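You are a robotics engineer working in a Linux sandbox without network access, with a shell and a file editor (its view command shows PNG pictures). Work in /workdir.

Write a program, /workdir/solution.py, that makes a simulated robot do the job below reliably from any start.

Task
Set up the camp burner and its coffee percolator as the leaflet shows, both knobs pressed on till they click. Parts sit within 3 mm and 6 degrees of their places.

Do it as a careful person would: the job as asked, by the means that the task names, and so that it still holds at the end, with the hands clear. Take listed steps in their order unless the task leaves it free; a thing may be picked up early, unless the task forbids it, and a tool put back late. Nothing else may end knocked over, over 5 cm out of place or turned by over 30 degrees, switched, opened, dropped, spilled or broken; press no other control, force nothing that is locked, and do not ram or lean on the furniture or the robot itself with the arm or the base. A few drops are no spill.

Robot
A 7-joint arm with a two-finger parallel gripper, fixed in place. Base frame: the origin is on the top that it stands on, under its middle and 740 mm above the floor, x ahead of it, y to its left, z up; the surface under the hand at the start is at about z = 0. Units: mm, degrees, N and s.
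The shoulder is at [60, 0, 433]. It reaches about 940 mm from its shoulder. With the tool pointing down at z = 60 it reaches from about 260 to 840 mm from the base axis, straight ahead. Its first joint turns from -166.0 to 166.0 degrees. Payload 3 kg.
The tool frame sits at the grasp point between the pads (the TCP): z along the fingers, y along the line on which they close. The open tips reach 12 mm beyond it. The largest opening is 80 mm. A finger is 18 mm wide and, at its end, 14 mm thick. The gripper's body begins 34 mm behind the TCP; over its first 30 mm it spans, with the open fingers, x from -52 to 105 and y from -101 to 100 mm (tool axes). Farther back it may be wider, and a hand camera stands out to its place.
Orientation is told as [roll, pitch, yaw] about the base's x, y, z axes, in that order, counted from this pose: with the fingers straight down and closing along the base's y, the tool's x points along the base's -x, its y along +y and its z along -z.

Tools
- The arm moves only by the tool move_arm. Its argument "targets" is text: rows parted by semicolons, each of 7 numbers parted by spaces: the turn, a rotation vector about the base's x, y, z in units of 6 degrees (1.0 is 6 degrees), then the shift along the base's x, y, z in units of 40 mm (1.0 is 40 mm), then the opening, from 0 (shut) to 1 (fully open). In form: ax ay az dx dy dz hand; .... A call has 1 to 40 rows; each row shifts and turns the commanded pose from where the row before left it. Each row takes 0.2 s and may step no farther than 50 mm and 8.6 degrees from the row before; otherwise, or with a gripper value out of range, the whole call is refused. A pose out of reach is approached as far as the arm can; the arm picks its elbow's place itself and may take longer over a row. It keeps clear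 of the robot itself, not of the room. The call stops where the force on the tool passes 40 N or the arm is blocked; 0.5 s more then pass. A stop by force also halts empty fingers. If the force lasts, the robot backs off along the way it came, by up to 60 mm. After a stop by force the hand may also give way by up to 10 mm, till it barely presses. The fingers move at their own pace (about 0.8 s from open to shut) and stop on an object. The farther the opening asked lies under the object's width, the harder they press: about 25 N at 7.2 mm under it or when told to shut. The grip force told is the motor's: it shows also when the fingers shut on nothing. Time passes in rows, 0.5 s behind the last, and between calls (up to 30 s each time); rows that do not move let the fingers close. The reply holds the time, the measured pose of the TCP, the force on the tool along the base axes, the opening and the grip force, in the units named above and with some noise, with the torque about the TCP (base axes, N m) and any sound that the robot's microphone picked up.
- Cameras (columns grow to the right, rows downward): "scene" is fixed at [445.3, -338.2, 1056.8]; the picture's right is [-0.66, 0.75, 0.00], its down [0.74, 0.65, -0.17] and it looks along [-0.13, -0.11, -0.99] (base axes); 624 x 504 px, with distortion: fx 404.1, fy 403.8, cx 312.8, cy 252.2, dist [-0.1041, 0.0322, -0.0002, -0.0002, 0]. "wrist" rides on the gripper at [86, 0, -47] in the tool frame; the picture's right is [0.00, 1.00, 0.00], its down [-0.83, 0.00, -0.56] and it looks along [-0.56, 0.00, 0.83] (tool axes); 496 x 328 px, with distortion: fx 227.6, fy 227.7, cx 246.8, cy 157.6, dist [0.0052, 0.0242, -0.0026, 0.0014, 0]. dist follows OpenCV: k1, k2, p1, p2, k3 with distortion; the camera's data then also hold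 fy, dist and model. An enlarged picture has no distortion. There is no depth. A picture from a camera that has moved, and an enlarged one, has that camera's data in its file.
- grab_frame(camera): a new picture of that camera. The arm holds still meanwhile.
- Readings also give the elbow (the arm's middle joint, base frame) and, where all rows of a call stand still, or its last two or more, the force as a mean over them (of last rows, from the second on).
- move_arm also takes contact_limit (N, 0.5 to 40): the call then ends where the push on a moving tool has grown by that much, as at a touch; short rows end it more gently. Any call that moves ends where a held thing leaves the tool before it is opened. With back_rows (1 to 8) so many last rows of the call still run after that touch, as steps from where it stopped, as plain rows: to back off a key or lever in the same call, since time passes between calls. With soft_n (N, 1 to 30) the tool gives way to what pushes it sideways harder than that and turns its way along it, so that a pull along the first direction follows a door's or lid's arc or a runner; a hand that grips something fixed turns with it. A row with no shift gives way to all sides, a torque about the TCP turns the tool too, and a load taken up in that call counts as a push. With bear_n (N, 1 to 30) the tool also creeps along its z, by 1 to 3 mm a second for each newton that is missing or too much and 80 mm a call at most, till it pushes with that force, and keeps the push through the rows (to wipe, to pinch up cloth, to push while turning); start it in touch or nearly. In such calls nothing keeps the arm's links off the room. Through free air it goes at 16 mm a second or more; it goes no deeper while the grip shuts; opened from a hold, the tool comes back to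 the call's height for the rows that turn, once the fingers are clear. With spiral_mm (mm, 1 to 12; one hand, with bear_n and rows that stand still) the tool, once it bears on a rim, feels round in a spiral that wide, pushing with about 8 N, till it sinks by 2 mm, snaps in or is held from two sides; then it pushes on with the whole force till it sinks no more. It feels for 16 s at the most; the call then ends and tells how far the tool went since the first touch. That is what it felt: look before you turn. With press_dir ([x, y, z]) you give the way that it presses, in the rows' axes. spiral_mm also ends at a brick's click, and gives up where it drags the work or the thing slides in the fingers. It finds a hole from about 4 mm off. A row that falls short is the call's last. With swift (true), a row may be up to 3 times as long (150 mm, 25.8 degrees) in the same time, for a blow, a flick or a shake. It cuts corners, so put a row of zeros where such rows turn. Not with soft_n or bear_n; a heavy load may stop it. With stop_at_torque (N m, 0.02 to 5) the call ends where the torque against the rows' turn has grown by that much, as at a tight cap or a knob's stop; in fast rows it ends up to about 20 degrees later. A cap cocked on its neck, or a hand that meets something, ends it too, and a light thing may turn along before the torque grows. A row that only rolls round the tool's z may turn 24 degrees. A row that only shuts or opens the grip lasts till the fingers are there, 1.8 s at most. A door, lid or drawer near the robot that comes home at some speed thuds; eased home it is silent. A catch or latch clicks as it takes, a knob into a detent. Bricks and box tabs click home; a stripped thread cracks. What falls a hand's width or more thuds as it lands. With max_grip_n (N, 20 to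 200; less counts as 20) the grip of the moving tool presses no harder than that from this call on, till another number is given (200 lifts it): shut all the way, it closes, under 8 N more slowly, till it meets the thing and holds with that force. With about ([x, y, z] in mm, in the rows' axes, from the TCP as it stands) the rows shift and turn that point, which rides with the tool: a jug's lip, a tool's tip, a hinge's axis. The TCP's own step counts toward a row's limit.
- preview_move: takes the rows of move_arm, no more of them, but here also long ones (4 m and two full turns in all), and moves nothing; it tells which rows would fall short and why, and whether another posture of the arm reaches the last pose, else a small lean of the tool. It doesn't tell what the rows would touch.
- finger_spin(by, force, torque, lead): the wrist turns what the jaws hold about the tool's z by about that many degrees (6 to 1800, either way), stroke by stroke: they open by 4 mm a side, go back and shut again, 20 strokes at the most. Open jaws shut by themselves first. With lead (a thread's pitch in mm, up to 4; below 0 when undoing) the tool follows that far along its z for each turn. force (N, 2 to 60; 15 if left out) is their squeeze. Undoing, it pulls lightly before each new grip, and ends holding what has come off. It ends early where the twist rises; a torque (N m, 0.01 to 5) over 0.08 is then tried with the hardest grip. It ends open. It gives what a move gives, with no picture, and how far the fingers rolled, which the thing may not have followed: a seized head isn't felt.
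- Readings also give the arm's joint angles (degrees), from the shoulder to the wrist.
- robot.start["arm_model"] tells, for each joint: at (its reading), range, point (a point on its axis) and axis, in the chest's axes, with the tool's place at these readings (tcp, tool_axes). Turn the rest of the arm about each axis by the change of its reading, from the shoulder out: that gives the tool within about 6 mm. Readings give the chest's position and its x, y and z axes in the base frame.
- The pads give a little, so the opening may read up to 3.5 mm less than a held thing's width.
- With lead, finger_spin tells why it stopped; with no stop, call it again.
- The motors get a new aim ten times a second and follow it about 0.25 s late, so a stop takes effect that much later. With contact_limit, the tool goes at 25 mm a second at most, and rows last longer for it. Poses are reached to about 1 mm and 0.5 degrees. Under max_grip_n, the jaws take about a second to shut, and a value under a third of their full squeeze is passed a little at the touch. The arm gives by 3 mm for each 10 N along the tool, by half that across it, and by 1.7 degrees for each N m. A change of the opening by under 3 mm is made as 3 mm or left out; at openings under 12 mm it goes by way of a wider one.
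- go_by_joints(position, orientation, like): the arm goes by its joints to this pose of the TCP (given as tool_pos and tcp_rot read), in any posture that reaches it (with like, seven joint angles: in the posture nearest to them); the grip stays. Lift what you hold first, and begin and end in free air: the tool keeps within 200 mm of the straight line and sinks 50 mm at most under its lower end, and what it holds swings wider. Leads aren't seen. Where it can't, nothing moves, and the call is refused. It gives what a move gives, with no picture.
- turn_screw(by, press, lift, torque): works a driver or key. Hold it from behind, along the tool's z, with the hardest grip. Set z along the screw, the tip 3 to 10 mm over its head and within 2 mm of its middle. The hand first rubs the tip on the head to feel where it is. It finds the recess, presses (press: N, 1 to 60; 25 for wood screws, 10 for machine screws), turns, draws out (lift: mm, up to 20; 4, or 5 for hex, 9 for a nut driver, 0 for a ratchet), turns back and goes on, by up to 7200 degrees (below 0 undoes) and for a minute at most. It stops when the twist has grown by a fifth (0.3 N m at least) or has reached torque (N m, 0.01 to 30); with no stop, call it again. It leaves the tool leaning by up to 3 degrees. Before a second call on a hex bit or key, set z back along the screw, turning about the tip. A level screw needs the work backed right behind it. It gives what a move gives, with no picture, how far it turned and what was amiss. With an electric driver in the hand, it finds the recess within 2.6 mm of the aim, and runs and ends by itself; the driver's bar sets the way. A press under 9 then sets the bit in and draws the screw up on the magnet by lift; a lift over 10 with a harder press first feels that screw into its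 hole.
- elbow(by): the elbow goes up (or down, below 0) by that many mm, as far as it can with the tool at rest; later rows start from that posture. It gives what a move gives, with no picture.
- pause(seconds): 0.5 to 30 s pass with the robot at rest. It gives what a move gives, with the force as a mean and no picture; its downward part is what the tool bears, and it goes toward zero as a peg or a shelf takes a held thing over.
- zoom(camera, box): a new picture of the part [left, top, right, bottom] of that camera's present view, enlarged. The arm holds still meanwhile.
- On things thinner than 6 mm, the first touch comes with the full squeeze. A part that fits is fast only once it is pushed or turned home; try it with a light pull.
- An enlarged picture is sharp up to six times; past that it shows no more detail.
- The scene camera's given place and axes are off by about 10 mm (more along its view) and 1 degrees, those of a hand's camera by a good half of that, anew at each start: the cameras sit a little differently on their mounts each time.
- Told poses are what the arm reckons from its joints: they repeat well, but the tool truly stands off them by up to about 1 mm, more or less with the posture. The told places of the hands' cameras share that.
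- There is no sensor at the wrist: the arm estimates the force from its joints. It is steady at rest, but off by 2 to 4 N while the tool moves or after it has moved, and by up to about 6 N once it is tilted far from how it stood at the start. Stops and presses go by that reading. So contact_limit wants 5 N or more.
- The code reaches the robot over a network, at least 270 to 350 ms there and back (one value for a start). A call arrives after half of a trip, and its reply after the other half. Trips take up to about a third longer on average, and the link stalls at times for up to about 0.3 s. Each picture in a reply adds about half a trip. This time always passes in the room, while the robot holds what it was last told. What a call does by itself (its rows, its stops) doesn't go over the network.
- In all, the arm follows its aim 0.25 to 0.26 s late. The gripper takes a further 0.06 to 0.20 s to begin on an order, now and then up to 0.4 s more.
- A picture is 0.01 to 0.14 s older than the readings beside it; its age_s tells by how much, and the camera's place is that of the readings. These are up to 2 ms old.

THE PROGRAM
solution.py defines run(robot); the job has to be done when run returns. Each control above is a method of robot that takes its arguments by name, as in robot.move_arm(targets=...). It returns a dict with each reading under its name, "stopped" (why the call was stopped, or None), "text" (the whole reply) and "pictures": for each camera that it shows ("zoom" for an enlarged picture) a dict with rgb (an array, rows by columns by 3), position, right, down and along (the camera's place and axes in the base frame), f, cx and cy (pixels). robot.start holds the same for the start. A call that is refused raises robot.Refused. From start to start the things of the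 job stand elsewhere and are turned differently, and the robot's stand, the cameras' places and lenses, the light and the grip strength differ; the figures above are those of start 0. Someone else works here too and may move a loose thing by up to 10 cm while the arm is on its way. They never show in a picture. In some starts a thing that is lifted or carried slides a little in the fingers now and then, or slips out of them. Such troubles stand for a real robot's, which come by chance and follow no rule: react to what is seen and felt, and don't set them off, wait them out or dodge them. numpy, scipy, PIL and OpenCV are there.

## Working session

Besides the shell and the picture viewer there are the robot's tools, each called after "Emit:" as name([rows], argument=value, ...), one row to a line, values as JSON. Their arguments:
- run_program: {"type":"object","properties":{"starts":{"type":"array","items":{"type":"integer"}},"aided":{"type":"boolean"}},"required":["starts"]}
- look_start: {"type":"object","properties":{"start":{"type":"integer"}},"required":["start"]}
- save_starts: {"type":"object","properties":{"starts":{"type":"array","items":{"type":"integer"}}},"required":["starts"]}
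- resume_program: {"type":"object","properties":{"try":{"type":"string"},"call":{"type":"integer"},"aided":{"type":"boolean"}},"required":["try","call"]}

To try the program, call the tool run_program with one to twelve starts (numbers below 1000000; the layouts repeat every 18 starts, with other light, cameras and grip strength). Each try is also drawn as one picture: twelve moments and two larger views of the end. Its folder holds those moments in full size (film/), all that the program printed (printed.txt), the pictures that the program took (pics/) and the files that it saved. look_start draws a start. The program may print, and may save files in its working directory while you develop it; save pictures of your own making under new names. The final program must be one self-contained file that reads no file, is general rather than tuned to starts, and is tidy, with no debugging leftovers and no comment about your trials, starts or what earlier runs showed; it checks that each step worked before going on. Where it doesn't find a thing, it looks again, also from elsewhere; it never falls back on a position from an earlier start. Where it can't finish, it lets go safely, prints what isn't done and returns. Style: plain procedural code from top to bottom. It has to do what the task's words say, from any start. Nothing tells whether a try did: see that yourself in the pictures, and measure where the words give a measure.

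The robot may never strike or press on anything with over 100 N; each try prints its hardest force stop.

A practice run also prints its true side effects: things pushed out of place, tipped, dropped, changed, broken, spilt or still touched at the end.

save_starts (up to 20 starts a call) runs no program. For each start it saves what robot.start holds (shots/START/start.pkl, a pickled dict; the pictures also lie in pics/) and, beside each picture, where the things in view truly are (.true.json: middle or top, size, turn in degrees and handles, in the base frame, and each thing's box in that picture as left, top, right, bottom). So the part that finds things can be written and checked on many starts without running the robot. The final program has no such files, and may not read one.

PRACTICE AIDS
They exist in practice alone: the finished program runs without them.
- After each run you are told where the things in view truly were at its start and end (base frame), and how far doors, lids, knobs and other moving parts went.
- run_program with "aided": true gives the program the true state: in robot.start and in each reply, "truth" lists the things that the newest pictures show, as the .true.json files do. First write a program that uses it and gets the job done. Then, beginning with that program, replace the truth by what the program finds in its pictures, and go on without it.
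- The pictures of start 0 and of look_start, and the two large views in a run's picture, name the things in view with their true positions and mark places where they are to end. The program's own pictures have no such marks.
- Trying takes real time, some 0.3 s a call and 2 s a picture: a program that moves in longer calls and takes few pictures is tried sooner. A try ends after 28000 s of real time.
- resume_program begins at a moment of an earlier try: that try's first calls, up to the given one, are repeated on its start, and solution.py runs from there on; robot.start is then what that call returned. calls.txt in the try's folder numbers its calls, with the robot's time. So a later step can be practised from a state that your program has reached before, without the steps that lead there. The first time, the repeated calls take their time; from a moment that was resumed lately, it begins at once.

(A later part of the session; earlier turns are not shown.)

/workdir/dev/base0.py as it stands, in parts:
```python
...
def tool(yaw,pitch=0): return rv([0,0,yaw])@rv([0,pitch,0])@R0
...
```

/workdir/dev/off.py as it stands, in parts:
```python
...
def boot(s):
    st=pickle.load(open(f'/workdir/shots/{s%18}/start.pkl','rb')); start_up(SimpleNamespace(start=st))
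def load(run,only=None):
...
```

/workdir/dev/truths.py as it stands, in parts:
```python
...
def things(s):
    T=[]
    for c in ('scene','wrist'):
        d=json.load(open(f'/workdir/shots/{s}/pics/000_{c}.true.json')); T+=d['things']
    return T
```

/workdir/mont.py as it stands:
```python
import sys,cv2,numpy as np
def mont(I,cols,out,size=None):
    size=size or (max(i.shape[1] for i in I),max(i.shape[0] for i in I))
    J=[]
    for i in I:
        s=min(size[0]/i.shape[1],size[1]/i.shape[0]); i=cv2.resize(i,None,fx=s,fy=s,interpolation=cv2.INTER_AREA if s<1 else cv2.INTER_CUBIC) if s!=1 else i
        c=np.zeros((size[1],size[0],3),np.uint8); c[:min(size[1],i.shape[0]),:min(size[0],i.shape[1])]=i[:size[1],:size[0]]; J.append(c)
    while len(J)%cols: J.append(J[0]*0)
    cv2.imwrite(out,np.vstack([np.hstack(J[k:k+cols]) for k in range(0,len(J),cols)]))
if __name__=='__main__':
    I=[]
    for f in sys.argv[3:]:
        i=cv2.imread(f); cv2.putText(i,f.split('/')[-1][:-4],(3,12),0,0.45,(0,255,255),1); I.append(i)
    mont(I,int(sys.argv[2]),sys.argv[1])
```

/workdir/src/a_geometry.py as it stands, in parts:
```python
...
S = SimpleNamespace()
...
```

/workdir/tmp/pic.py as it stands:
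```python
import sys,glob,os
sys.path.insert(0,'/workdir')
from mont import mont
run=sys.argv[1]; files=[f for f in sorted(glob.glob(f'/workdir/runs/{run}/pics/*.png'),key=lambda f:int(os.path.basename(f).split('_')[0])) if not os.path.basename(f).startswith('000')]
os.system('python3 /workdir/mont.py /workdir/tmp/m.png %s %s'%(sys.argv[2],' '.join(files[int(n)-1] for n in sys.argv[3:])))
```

```bash
cd /workdir; python3 - <<'EOF'
s=open('lg').read()
s=s.replace("        if w=='check':\n            q=nums(s.split(' q ')[1])\n            if q[0]>.5 and q[1]<q[0]+.12 and ('err' not in s or max(map(abs,vec(s,2)))<2.2): continue","        if w=='check' and nums(s.split(' q ')[1])[0]>.55 and max(map(abs,vec(s)))<2.2: continue\n        if w in('side','before','handle','drawing','END'): continue\n        if w=='POT' and max(map(abs,vec(s)))<1.5: continue\n        if w=='look' and s.split()[1]=='support' and nums(s.split(' at ')[0].split(' err')[0])[-1]>.33: continue")
s=s.replace("max(map(abs,vec(s)))<1.5: continue\n        if w=='check'","max(map(abs,vec(s)))<2.1: continue\n        if w=='check'").replace("if n>70","if n>(70 if full else 24)")
s=s.replace("    print('%.0f'%t","    s=s.replace('; the commanded pose is now the measured one','')\n    print('%.0f'%t")
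open('lg','w').write(s)
EOF
for s in 50 53 56 57 58 59 54 55 60; do echo == $s; ./lg 026_start$s; done
```

```text
== 50
101 c36 p26 blocker pump stem
128 c47 p29 put down pump stem [503. -23. 0] .8336216920974064
384 c181 p66 in hand support 3 q .49 .61 [0 .3 -.1 -.1 .1 -.3] [.1 .4 -2.5 -.4 -2.3 -.4] at [506. -217. 76.] tilt 0
392 c186 p67 sunk [0 .1 12.3 .4 -.1 .4] [-.5 -.5 -.1] 3.8 False
396 c189 p68 in hand support 3 q .52 .59 [-.1 0 -.1 0 .1 -.1] [-.8 .1 -1.6 -.2 -2. -.2] at [506. -219. 76.] tilt 0
403 c194 p69 sunk [-.6 -.2 11.3 .4 -.1 0] [.3 -2.2 1.6] 3.8 False
407 c197 p70 in hand support 3 q .55 .55 [0 0 0 0 0 0] [.1 0 0 0 .2 -.1] at [508. -219. 78.] tilt 0
414 c202 p71 sunk [0 0 14.9 -.2 -.1 -.4] [-.4 .7 .7] 3.8 False
418 c205 p72 in hand support 3 q .53 .62 [0 0 0 0 0 0] [-.9 0 -1.2 -.1 -1.9 0] at [503. -218. 77.] tilt 1
431 c213 p74 check support 3 q .54 0 [-.2 0 0 -.1 -.1 -.1] at [505. -218. 34.] tilt 0
683 c331 p108 in hand lid knob q .53 .42 [.1 .3 .1 0 0 0] [-6.8 .2 6.2 .5 2.2 .2] at [459. -199. 243.] tilt 0
695 c339 p110 check lid knob q .41 0 [.4 -1.5 .2 -.1 0 0] at [460. -200. 202.] tilt 0
== 53
133 c49 p27 sunk [-.1 -.5 8.1 .2 -.3 0] [.9 -.4 -.3] 27.2 False
250 c113 p45 hold support 1 cost 9.7 (-20, 0, 0) of 1
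331 c152 p55 check support 2 q .51 0 [.1 .1 .1 .1 0 -.1] at [127. -466. 34.] tilt 0
358 c166 p59 in hand support 3 q .45 .69 [0 -.1 -.1 -.1 0 .1] [-1.5 -.2 -1.6 -.1 -1.9 .1] at [175. -541. 78.] tilt 0
449 c209 p72 target pot q .84 [.5 1.3 0 .2 0 .1]
524 c241 p81 hold spreader plate cost 8.6 (38, 0, 5) of 3
562 c254 p84 target basket q .79 [-.7 -1.4 0 0 0 0]
660 c303 p97 check lid knob q .52 0 [.6 -.8 .1 .1 .1 0] at [175. -492. 202.] tilt 0
== 56
107 c38 p27 hold gas knob cost 11.5 (47, 7, 17) of 1
162 c65 p34 blocker pump stem
189 c76 p37 put down pump stem [392. -331. 0] .8333333590670576
357 c160 p61 in hand support 2 q .51 .78 [0 0 0 0 .1 .1] [-2.9 0 -.1 0 -1.1 .3] at [415. -214. 78.] tilt 0
397 c181 p67 in hand support 3 q .58 .70 [0 -.1 0 .1 0 .2] [-6.2 -.1 -1. 0 -4.2 .5] at [503. -209. 77.] tilt 1
670 c308 p103 in hand lid knob q .55 .54 [.1 .1 -.1 0 0 0] [0 .1 0 0 -.2 0] at [459. -186. 243.] tilt 0
682 c316 p105 check lid knob q .54 0 [.7 -.2 .2 .1 .1 0] at [459. -186. 202.] tilt 0
== 57
232 c107 p45 hold support 1 cost 10.7 (38, 6, 0) of 1
264 c118 p47 in hand support 1 q .38 .51 [0 0 0 .2 0 0] [-5.2 -.1 -8.6 .3 -11.6 .1] at [73. -494. 78.] tilt 0
308 c140 p53 in hand support 2 q .55 .81 [0 .1 0 0 0 -.2] [-4.8 .2 .6 -.1 -1.4 -.2] at [154. -532. 78.] tilt 0
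315 c145 p54 sunk [-.9 .7 10.6 .5 -.1 .3] [-1.3 2.2 1.5] 4.1 False
319 c148 p55 in hand support 2 q .54 .73 [0 0 0 0 0 0] [-3.6 .1 -.7 -.1 -2.9 0] at [154. -534. 78.] tilt 0
326 c153 p56 sunk [-.9 1. 10.7 0 .1 .3] [.3 .2 1.] 4.1 False
330 c156 p57 in hand support 2 q .56 .74 [0 0 0 0 0 0] [-2.4 0 -2.4 -.1 -6.3 0] at [156. -536. 79.] tilt 0
336 c161 p58 sunk [-.8 -.1 14.2 .1 -.3 .3] [1.3 .1 .1] 4.1 False
340 c164 p59 in hand support 2 q .55 .76 [-.1 0 0 0 0 0] [-2.4 .1 -2.5 -.1 -6.3 0] at [152. -531. 79.] tilt 0
377 c185 p65 in hand support 3 q .55 .72 [0 .1 -.1 0 .1 -.2] [-2.8 .2 -2. -.1 -3.8 -.1] at [146. -445. 78.] tilt 0
384 c190 p66 sunk [-.2 -.3 10.5 -.3 -.6 .3] [1. -1.4 .1] 4.1 False
388 c193 p67 in hand support 3 q .52 .71 [0 0 0 0 0 -.1] [-3.4 .1 -.9 -.1 -3. 0] at [146. -444. 78.] tilt 0
648 c320 p103 in hand lid knob q .55 .56 [.1 .2 .1 .1 .1 0] [.1 .2 .2 .1 .2 0] at [125. -492. 244.] tilt 0
660 c328 p105 check lid knob q .50 0 [.3 0 .4 0 .1 0] at [126. -494. 203.] tilt 0
690 c342 p109 POT OFF [-.6 2.7 0 -.1 .1 -.5] at [125. -494. 78.] tilt 0 at [124. -491. 0] tilt 0
== 58
312 c135 p49 in hand support 2 q .49 .75 [0 .2 0 -.1 0 .1] [-5.1 .2 .5 -.1 -1.8 .1] at [490. -242. 77.] tilt 0
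319 c140 p50 sunk [0 -.1 11.1 0 -.1 -.1] [1.2 -.3 .5] 4.1 False
323 c143 p51 in hand support 2 q .50 .87 [0 0 -.1 0 .1 0] [-3.1 0 .1 0 -.6 0] at [490. -243. 78.] tilt 0
363 c164 p57 in hand support 3 q .37 .63 [0 .2 0 -.1 0 .1] [-1.4 .2 -2.2 -.1 -3.2 .2] at [432. -176. 78.] tilt 0
403 c185 p63 in hand pot q .52 .69 [-.5 0 0 -.2 .1 -.1] [-.9 .1 -.7 -.4 0 .8] at [442. -226. 118.] tilt 0
471 c217 p73 hold basket cost 9.5 (38, 0, 1) of 13
495 c228 p76 target pump stem q .16 [-2.8 2.9 0 0 0 0]
641 c296 p95 sunk [-.1 -.3 2.1 .2 0 0] [.5 -1.1 2.4] 34.8 False
646 c299 p96 check lid knob q .49 0 [.5 -.8 .4 .1 0 0] at [444. -226. 203.] tilt 0
== 59
198 c82 p37 hold burner cap cost 8.3 (30, 0, 3) of 1
242 c106 p44 blocker pot
276 c117 p47 put down pot [207. -248. 8.] 1.3168516894520133
319 c138 p53 in hand support 1 q .45 .65 [0 .5 0 .1 0 -.1] [-6.1 .5 1.7 -.2 -.2 -.3] at [145. -477. 78.] tilt 0
398 c180 p65 in hand support 3 q .43 .63 [0 .5 0 0 0 -.1] [-2.8 .5 .4 .1 5. -.4] at [225. -441. 78.] tilt 0
405 c185 p66 sunk [0 .6 10.6 .1 -.2 .1] [.4 1.6 1.5] 4.0 False
409 c188 p67 in hand support 3 q .46 .67 [0 0 0 0 0 -.1] [9.2 0 -2.6 .1 9.5 -.2] at [226. -443. 78.] tilt 0
497 c231 p80 target pot q .80 [-1.5 -.1 -.2 -.1 .1 .4]
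676 c315 p103 in hand lid knob q .50 .57 [.1 .2 0 .1 -.1 0] [-1.6 .2 2. .4 1.9 .1] at [194. -483. 244.] tilt 0
688 c323 p105 check lid knob q .50 0 [.6 -.4 .3 0 .1 0] at [195. -484. 203.] tilt 0
== 54
== 55
187 c81 p36 hold burner cap cost 11.5 (47, 7, 1) of 3
227 c94 p39 target burner head q .00 [-3. -3. 0 0 0 0]
244 c105 p43 blocker pump stem
270 c116 p46 put down pump stem [291. 238. 0] .8333615087092435
351 c158 p58 in hand support 2 q .57 .79 [-.1 .2 -.2 0 .1 -.1] [-1.1 .2 -1.1 .1 -1.1 -.2] at [478. 124. 78.] tilt 0
389 c179 p64 in hand support 3 q .51 .66 [0 .2 -.1 0 0 -.2] [-2.1 .2 -1.1 .1 5.4 -.3] at [544. 182. 78.] tilt 0
396 c184 p65 sunk [-.2 .2 10.5 -.2 0 0] [-3.3 0 .1] 3.9 False
400 c187 p66 in hand support 3 q .54 .62 [0 0 -.1 0 .1 -.1] [-3.4 0 -.6 .3 4.9 -.6] at [546. 181. 78.] tilt 0
469 c214 p74 in hand pot q .56 .72 [-.6 -.3 0 0 -.2 0] [-.7 -.4 -1.5 .1 .3 0] at [497. 171. 118.] tilt 0
551 c254 p85 < move_arm [715.6, 417.0, 80.5] [-1.0, .3, -.7] .0 row 8: the held thing left the tool
551 c254 p85 GRASP FAILED .0
724 c341 p109 check lid knob q .54 0 [.5 .1 .1 0 .1 0] at [497. 172. 202.] tilt 0
756 c355 p113 POT OFF [-1.7 -.1 -.2 .2 -.2 -.6] at [497. 171. 79.] tilt 0 at [495. 171. 0] tilt 0
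806 c376 p119 POT OFF [1.6 0 0 0 0 -.1] at [494. 171. 78.] tilt 0 at [495. 171. 0] tilt 0
860 c401 p126 POT OFF [-1.5 1.1 0 0 0 -.4] at [496. 170. 78.] tilt 0 at [495. 171. 0] tilt 0
== 60
396 c187 p67 hold pump stem cost 8.5 (46, 0, 22) of 4
490 c229 p79 hold spreader plate cost 7.1 (30, 0, 10) of 8
581 c273 p91 travel [341. -168. 58.] None
581 c273 p91 travel [341. -168. 58.] None
581 c273 p91 travel [341. -168. 58.] None
581 c273 p91 travel [341. -168. 56.] None
581 c273 p91 travel [341. -168. 56.] None
581 c273 p91 travel [340. -169. 59.] None
581 c273 p91 hold lid knob cost 7.5 (30, 0, 14) of 6
581 c273 p91 travel [340. -169. 59.] None
581 c273 p91 hold lid knob cost 8.1 (-20, 0, 2) of 5
581 c273 p91 travel [340. -169. 59.] None
614 c276 p93 travel [341. -168. 58.] None
614 c276 p93 travel [341. -168. 58.] None
614 c276 p93 travel [341. -168. 58.] None
614 c276 p93 travel [341. -168. 56.] None
614 c276 p93 travel [341. -168. 56.] None
614 c276 p93 travel [340. -168. 59.] None
614 c276 p93 hold lid knob cost 7.5 (30, 0, 14) of 6
614 c276 p93 travel [340. -169. 59.] None
614 c276 p93 hold lid knob cost 8.1 (-20, 0, 2) of 5
614 c276 p93 travel [340. -168. 59.] None
646 c279 p95 travel [341. -168. 58.] None
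646 c279 p95 travel [341. -168. 58.] None
646 c279 p95 travel [341. -168. 58.] None
...
```

```bash
cd /workdir && for s in 51 52 61; do echo == $s; ./lg 026_start$s; done
```

```text
== 51
175 c72 p35 look burner head .00 at [802. -305. 8.] tilt 0
251 c99 p51 look burner head .27 at [752. -354. 8.] tilt 0
322 c125 p67 look burner head .26 at [756. -350. 8.] tilt 0
394 c151 p83 look burner head .27 at [752. -354. 8.] tilt 0
468 c177 p98 look burner head .19 at [753. -354. 8.] tilt 0
543 c203 p113 look burner head .26 at [756. -350. 8.] tilt 0
616 c230 p129 look burner head .24 at [756. -350. 8.] tilt 0
688 c256 p145 look burner head .27 at [752. -354. 8.] tilt 0
766 c284 p161 look burner head .19 at [753. -354. 8.] tilt 0
842 c310 p176 look burner head .26 at [752. -354. 8.] tilt 0
914 c336 p192 look burner head .26 at [752. -354. 8.] tilt 0
986 c362 p208 look burner head .28 at [752. -354. 8.] tilt 0
1061 c387 p222 look burner head .24 at [754. -352. 7.] tilt 0
1136 c414 p237 look burner head .27 at [752. -354. 8.] tilt 0
1207 c440 p253 look burner head .26 at [752. -354. 8.] tilt 0
1278 c465 p268 look burner head .27 at [752. -354. 8.] tilt 0
1352 c490 p282 look burner head .15 at [749. -356. 8.] tilt 0
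1425 c515 p296 look burner head .26 at [752. -354. 8.] tilt 0
1497 c542 p312 look burner head .24 at [756. -350. 8.] tilt 0
1569 c568 p328 look burner head .27 at [751. -354. 8.] tilt 0
1644 c593 p342 look burner head .20 at [753. -354. 8.] tilt 0
== 52
228 c94 p38 in hand burner cap q .11 .95 [-.1 .1 0 0 0 0] [.3 .6 2.1 0 .2 0] at [127. -485. 91.] tilt 0
245 c105 p42 hold support 1 cost 7.1 (30, 0, 1) of 1
326 c147 p54 blocker pot
362 c158 p57 put down pot [99. -293. 8.] 1.0572807078396695
506 c222 p75 in hand pump stem q .76 .89 [.7 .1 .4 .2 .2 0] [1.2 .2 1. .2 .9 0] at [128. -486. 227.] tilt 0
506 c223 p76 target pot q .86 [-1.8 -.9 0 .1 .1 -.2]
528 c233 p79 hold basket cost 7.6 (30, 0, 20) of 12
554 c244 p82 target pump stem q .47 [-.5 -.9 0 0 0 0]
660 c293 p95 check lid q .16 0 [-.8 3.8 -.2 0 .1 0] at [124. -482. 192.] tilt 0
665 c295 p96 check lid q .17 0 [-.9 3.3 0 0 0 0] at [124. -483. 192.] tilt 0
671 c297 p97 check lid q .15 0 [-1.1 3.2 0 -.1 -.1 0] at [124. -483. 192.] tilt 0
677 c299 p98 check lid q .20 0 [-1.1 3.1 0 0 0 0] at [124. -483. 192.] tilt 0
681 c302 p100 look lid .27 at [124. -482. 192.] tilt 2
== 61
152 c59 p28 < move_arm [534.6, -134.0, 54.0] [-.8, -.8, 2.0] .0 heard: snap row 4: the force on the tool passed its limit at 40 N (the readings are from after the stop)
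229 c96 p39 in hand burner cap q .35 .87 [.5 .1 .1 .1 -.2 0] [.4 .2 1.7 0 .9 0] at [470. -195. 91.] tilt 0
268 c117 p45 in hand support 1 q .75 .87 [.1 .3 .2 0 0 -.2] [-3.7 .3 2. -.1 -.1 -.5] at [434. -230. 78.] tilt 0
341 c157 p56 < move_arm [682.1, -236.0, 82.7] [-.1, -.8, .6] .0 row 6: the held thing left the tool
341 c157 p56 GRASP FAILED .0
457 c214 p72 in hand pump stem q .60 .85 [0 .2 .1 0 -.1 0] [-.1 .2 3.1 -.1 0 0] at [471. -195. 227.] tilt 0
549 c255 p83 < move_arm [479.5, -117.4, 239.8] [-.8, -.2, 1.3] .0 heard: thud row 26: the held thing left the tool
549 c255 p83 put down spreader plate [343. 165. 7.] .8416592701199389
549 c255 p83 LOST spreader plate
589 c274 p91 GRASP FAILED .0
617 c289 p95 GRASP FAILED .0
645 c304 p99 GRASP FAILED .0
673 c319 p103 GRASP FAILED .0
701 c334 p107 GRASP FAILED .0
728 c349 p111 GRASP FAILED .0
```

```bash
cd /workdir && ./lg 026_start54 170 9999 all; echo; ./lg 026_start55 735 9999 all | grep -v 'travel\|side'; echo; ./lg 026_start52 632 662 all | grep -v travel;  python3 tmp/pic.py 026_start55 4 109 112 114 115 117 118 120 121 122 124 125 126
```

```text
172 c70 p33 down [-.1 .7 .6 .1 -.2 -.1]
174 c71 p33 shut 46.8
177 c72 p33 lifted 46.8
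177 c72 p33 travel [160. -485. 107.] 26
183 c74 p34 in hand burner head q .76 .77 [-.3 .4 -.1 -.2 0 -.1] [-.3 .4 -.1 -.3 -.1 -.1] at [159. -484. 77.] tilt 1
183 c75 p35 target burner q .93 [.1 -.6 -.2 0 0 0]
189 c78 p35 entry [-.3 -.5 .3 0 -.2 -.1]
191 c79 p35 < move_arm [159.8, -485.2, 63.8] [.8, -3.7, -.3] 46.8 row 5: touch
191 c79 p35 sunk [.3 .5 -.3 .1 .1 .2] [.8 -3.7 -.3] 46.8 False
195 c82 p36 check burner head q .88 0 [.2 .4 -.3 0 0 0] at [160. -484. 35.] tilt 0
195 c82 p36 travel [258. -710. 251.] 19
201 c85 p38 look burner cap .97 at [216. -721. 8.] tilt 0
201 c85 p38 travel [258. -710. 251.] 3
207 c88 p40 look burner cap .97 at [216. -721. 8.] tilt 0
217 c90 p41 END

738 c349 p110 check lid knob q .60 0 [.2 .3 .1 0 .1 0] at [497. 172. 202.] tilt 0
756 c355 p113 POT OFF [-1.7 -.1 -.2 .2 -.2 -.6] at [497. 171. 79.] tilt 0 at [495. 171. 0] tilt 0
756 c355 p113 handle [3.2 4.2 5.3]
770 c359 p114 before .46 [-2. -.4 .1 0 0 .2]
777 c364 p115 drawing .61 [-.3 1.1 0 0 0 -.3] [-.9 .5 1.6]
783 c368 p116 drawing .62 [-.3 -.2 -.1 0 0 -.1] [-.6 -.7 1.6]
806 c376 p119 POT OFF [1.6 0 0 0 0 -.1] at [494. 171. 78.] tilt 0 at [495. 171. 0] tilt 0
806 c376 p119 handle [3.1 4.1 5.2]
819 c380 p120 before .69 [.2 -1.2 0 0 0 .2]
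826 c385 p121 drawing .63 [-1. -1.7 -.1 0 0 -.1] [-.9 .1 2.3]
832 c389 p122 drawing .62 [-.6 -.4 -.1 0 0 0] [-1.3 -.2 1.8]
838 c393 p123 drawing .65 [.3 .5 -.1 0 0 -.1] [-.6 -.5 2.4]
860 c401 p126 POT OFF [-1.5 1.1 0 0 0 -.4] at [496. 170. 78.] tilt 0 at [495. 171. 0] tilt 0
864 c403 p127 END

637 c281 p92 down [.3 -.5 .7 0 -.5 .1]
639 c282 p92 shut 25.2
641 c283 p92 lifted 25.2
648 c285 p93 in hand lid q .87 .87 [0 .6 -.2 .1 0 0] [.1 .6 -.2 .1 0 0] at [124. -486. 232.] tilt 1
648 c286 p94 target pot q .81 [-.3 -.3 -.1 0 0 0]
654 c289 p94 entry [-.3 -.2 .5 .3 -.3 -.4]
656 c290 p94 sunk [.7 -.2 -1.7 -.1 .2 .2] [.6 .4 1.3] 25.0 False
660 c293 p95 check lid q .16 0 [-.8 3.8 -.2 0 .1 0] at [124. -482. 192.] tilt 0
```

View /workdir/tmp/m.png

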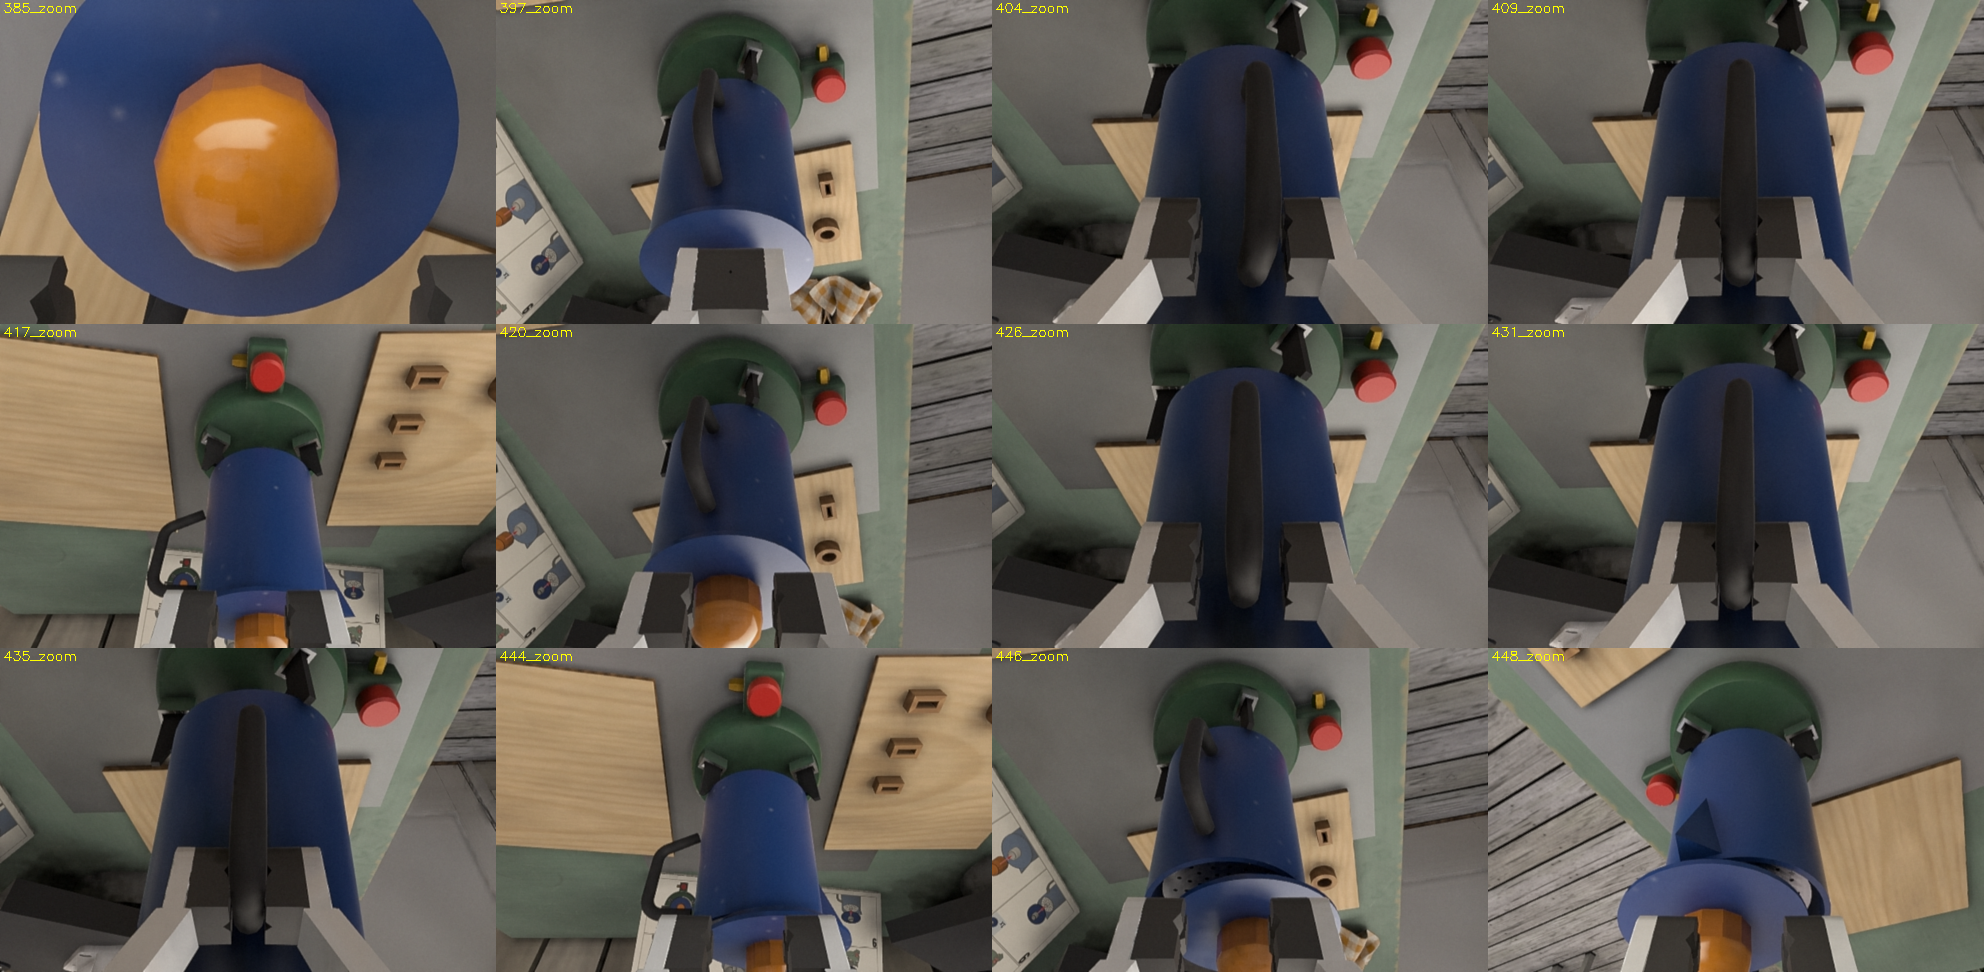

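```bash
cd /workdir && ./lg 026_start55 836 862 all; sed -n '392,402p' runs/026_start55/calls.txt; cat > tmp/r1.py <<'EOF'
exec(open('/workdir/dev/off.py').read())
boot(55); L=pickle.load(open('runs/026_start55/log.pkl','rb'))
for c in range(392,400):
    vars(S).update(pickle.loads(L['states'][c])); print(c,S.tool[:3,3].round(),S.aim[:3,3].round(),np.degrees(S.joints).round(),S.width,S.opening)
print(S.things['lid knob'][:3,3])
EOF
python3 tmp/r1.py; python3 tmp/pic.py 026_start52 4 93 94 95 96
```

```text
838 c393 p123 drawing .65 [.3 .5 -.1 0 0 -.1] [-.6 -.5 2.4]
842 c395 p123 travel [575. 100. 243.] 18
847 c397 p124 side q .71 .81 [-.9 .9 0 0 0 .5]
847 c397 p124 travel [565. 208. 259.] 16
852 c399 p125 side q .77 .73 [-1.7 1.5 0 0 0 -.6]
852 c399 p125 travel [433. 152. 259.] 36
860 c401 p126 side q .86 .80 [-3. .8 0 0 0 -.3]
860 c401 p126 POT OFF [-1.5 1.1 0 0 0 -.4] at [496. 170. 78.] tilt 0 at [495. 171. 0] tilt 0
392 837.6 s move_arm
393 837.9 s zoom
394 839.4 s move_arm
395 842.5 s move_arm
396 847.0 s move_arm
397 847.3 s zoom
398 851.7 s move_arm
399 852.0 s zoom
400 860.5 s move_arm
401 860.8 s zoom
402 864.5 s move_arm
392 [542. 212. 186.] [541. 212. 185.] [  -2.   27.   26.  124.  -21.   44. -183.] 8.4 0.0
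393 [542. 212. 186.] [541. 212. 185.] [  -2.   27.   26.  124.  -21.   44. -183.] 8.4 22.0
394 [542. 211. 185.] [541. 212. 235.] [  -2.   27.   26.  124.  -21.   44. -183.] 22.5 22.0
395 [541. 212. 236.] [575. 100. 243.] [  -4.   20.   29.  124.  -16.   49. -186.] 22.5 22.0
396 [575.  99. 244.] [575. 100. 243.] [  -9.   16.   18.  127.    6.   44. -131.] 22.5 22.0
397 [575.  99. 244.] [565. 208. 259.] [  -9.   16.   18.  127.    6.   44. -131.] 22.5 22.0
398 [566. 207. 260.] [565. 208. 259.] [  -6.   17.   29.  126.  -13.   41. -178.] 22.5 22.0
399 [566. 207. 260.] [433. 152. 259.] [  -6.   17.   29.  126.  -13.   41. -178.] 22.5 22.0
[495.27333137 171.94067292 201.96597724]
```

View /workdir/tmp/m.png

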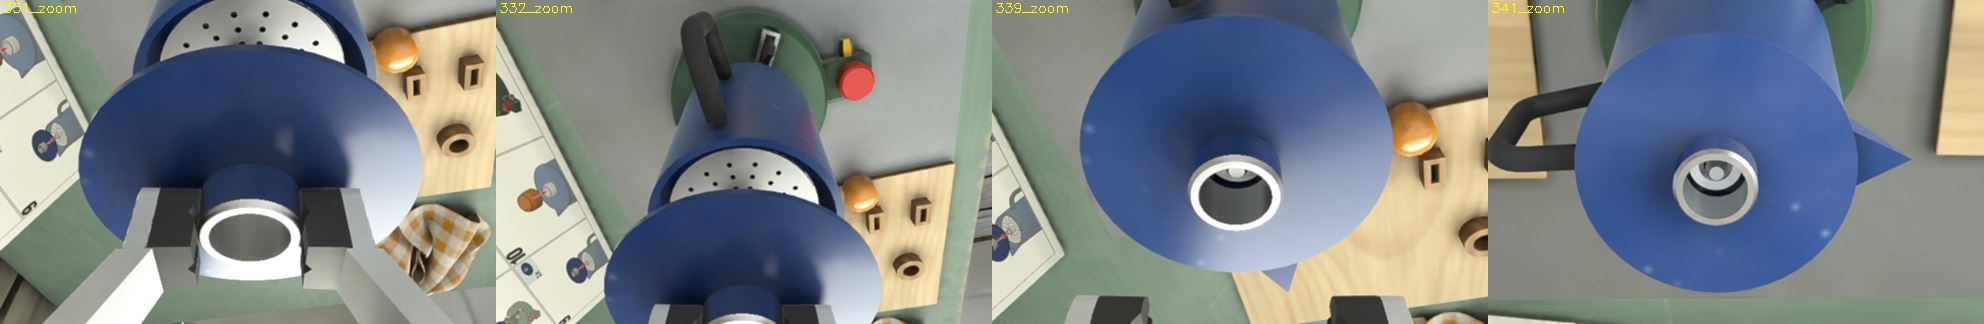

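```bash
cd /workdir && ls && wc -l src/*
```

```text
build.py
dev
lg
mont.py
pics
resume.py
runs
shots
solution.py
src
start0
tmp
tools_sum.py
   88 src/a_geometry.py
  197 src/b_models.py
  242 src/c_arm.py
  355 src/d_vision.py
  198 src/e_find.py
  473 src/f_job.py
 1553 total
```

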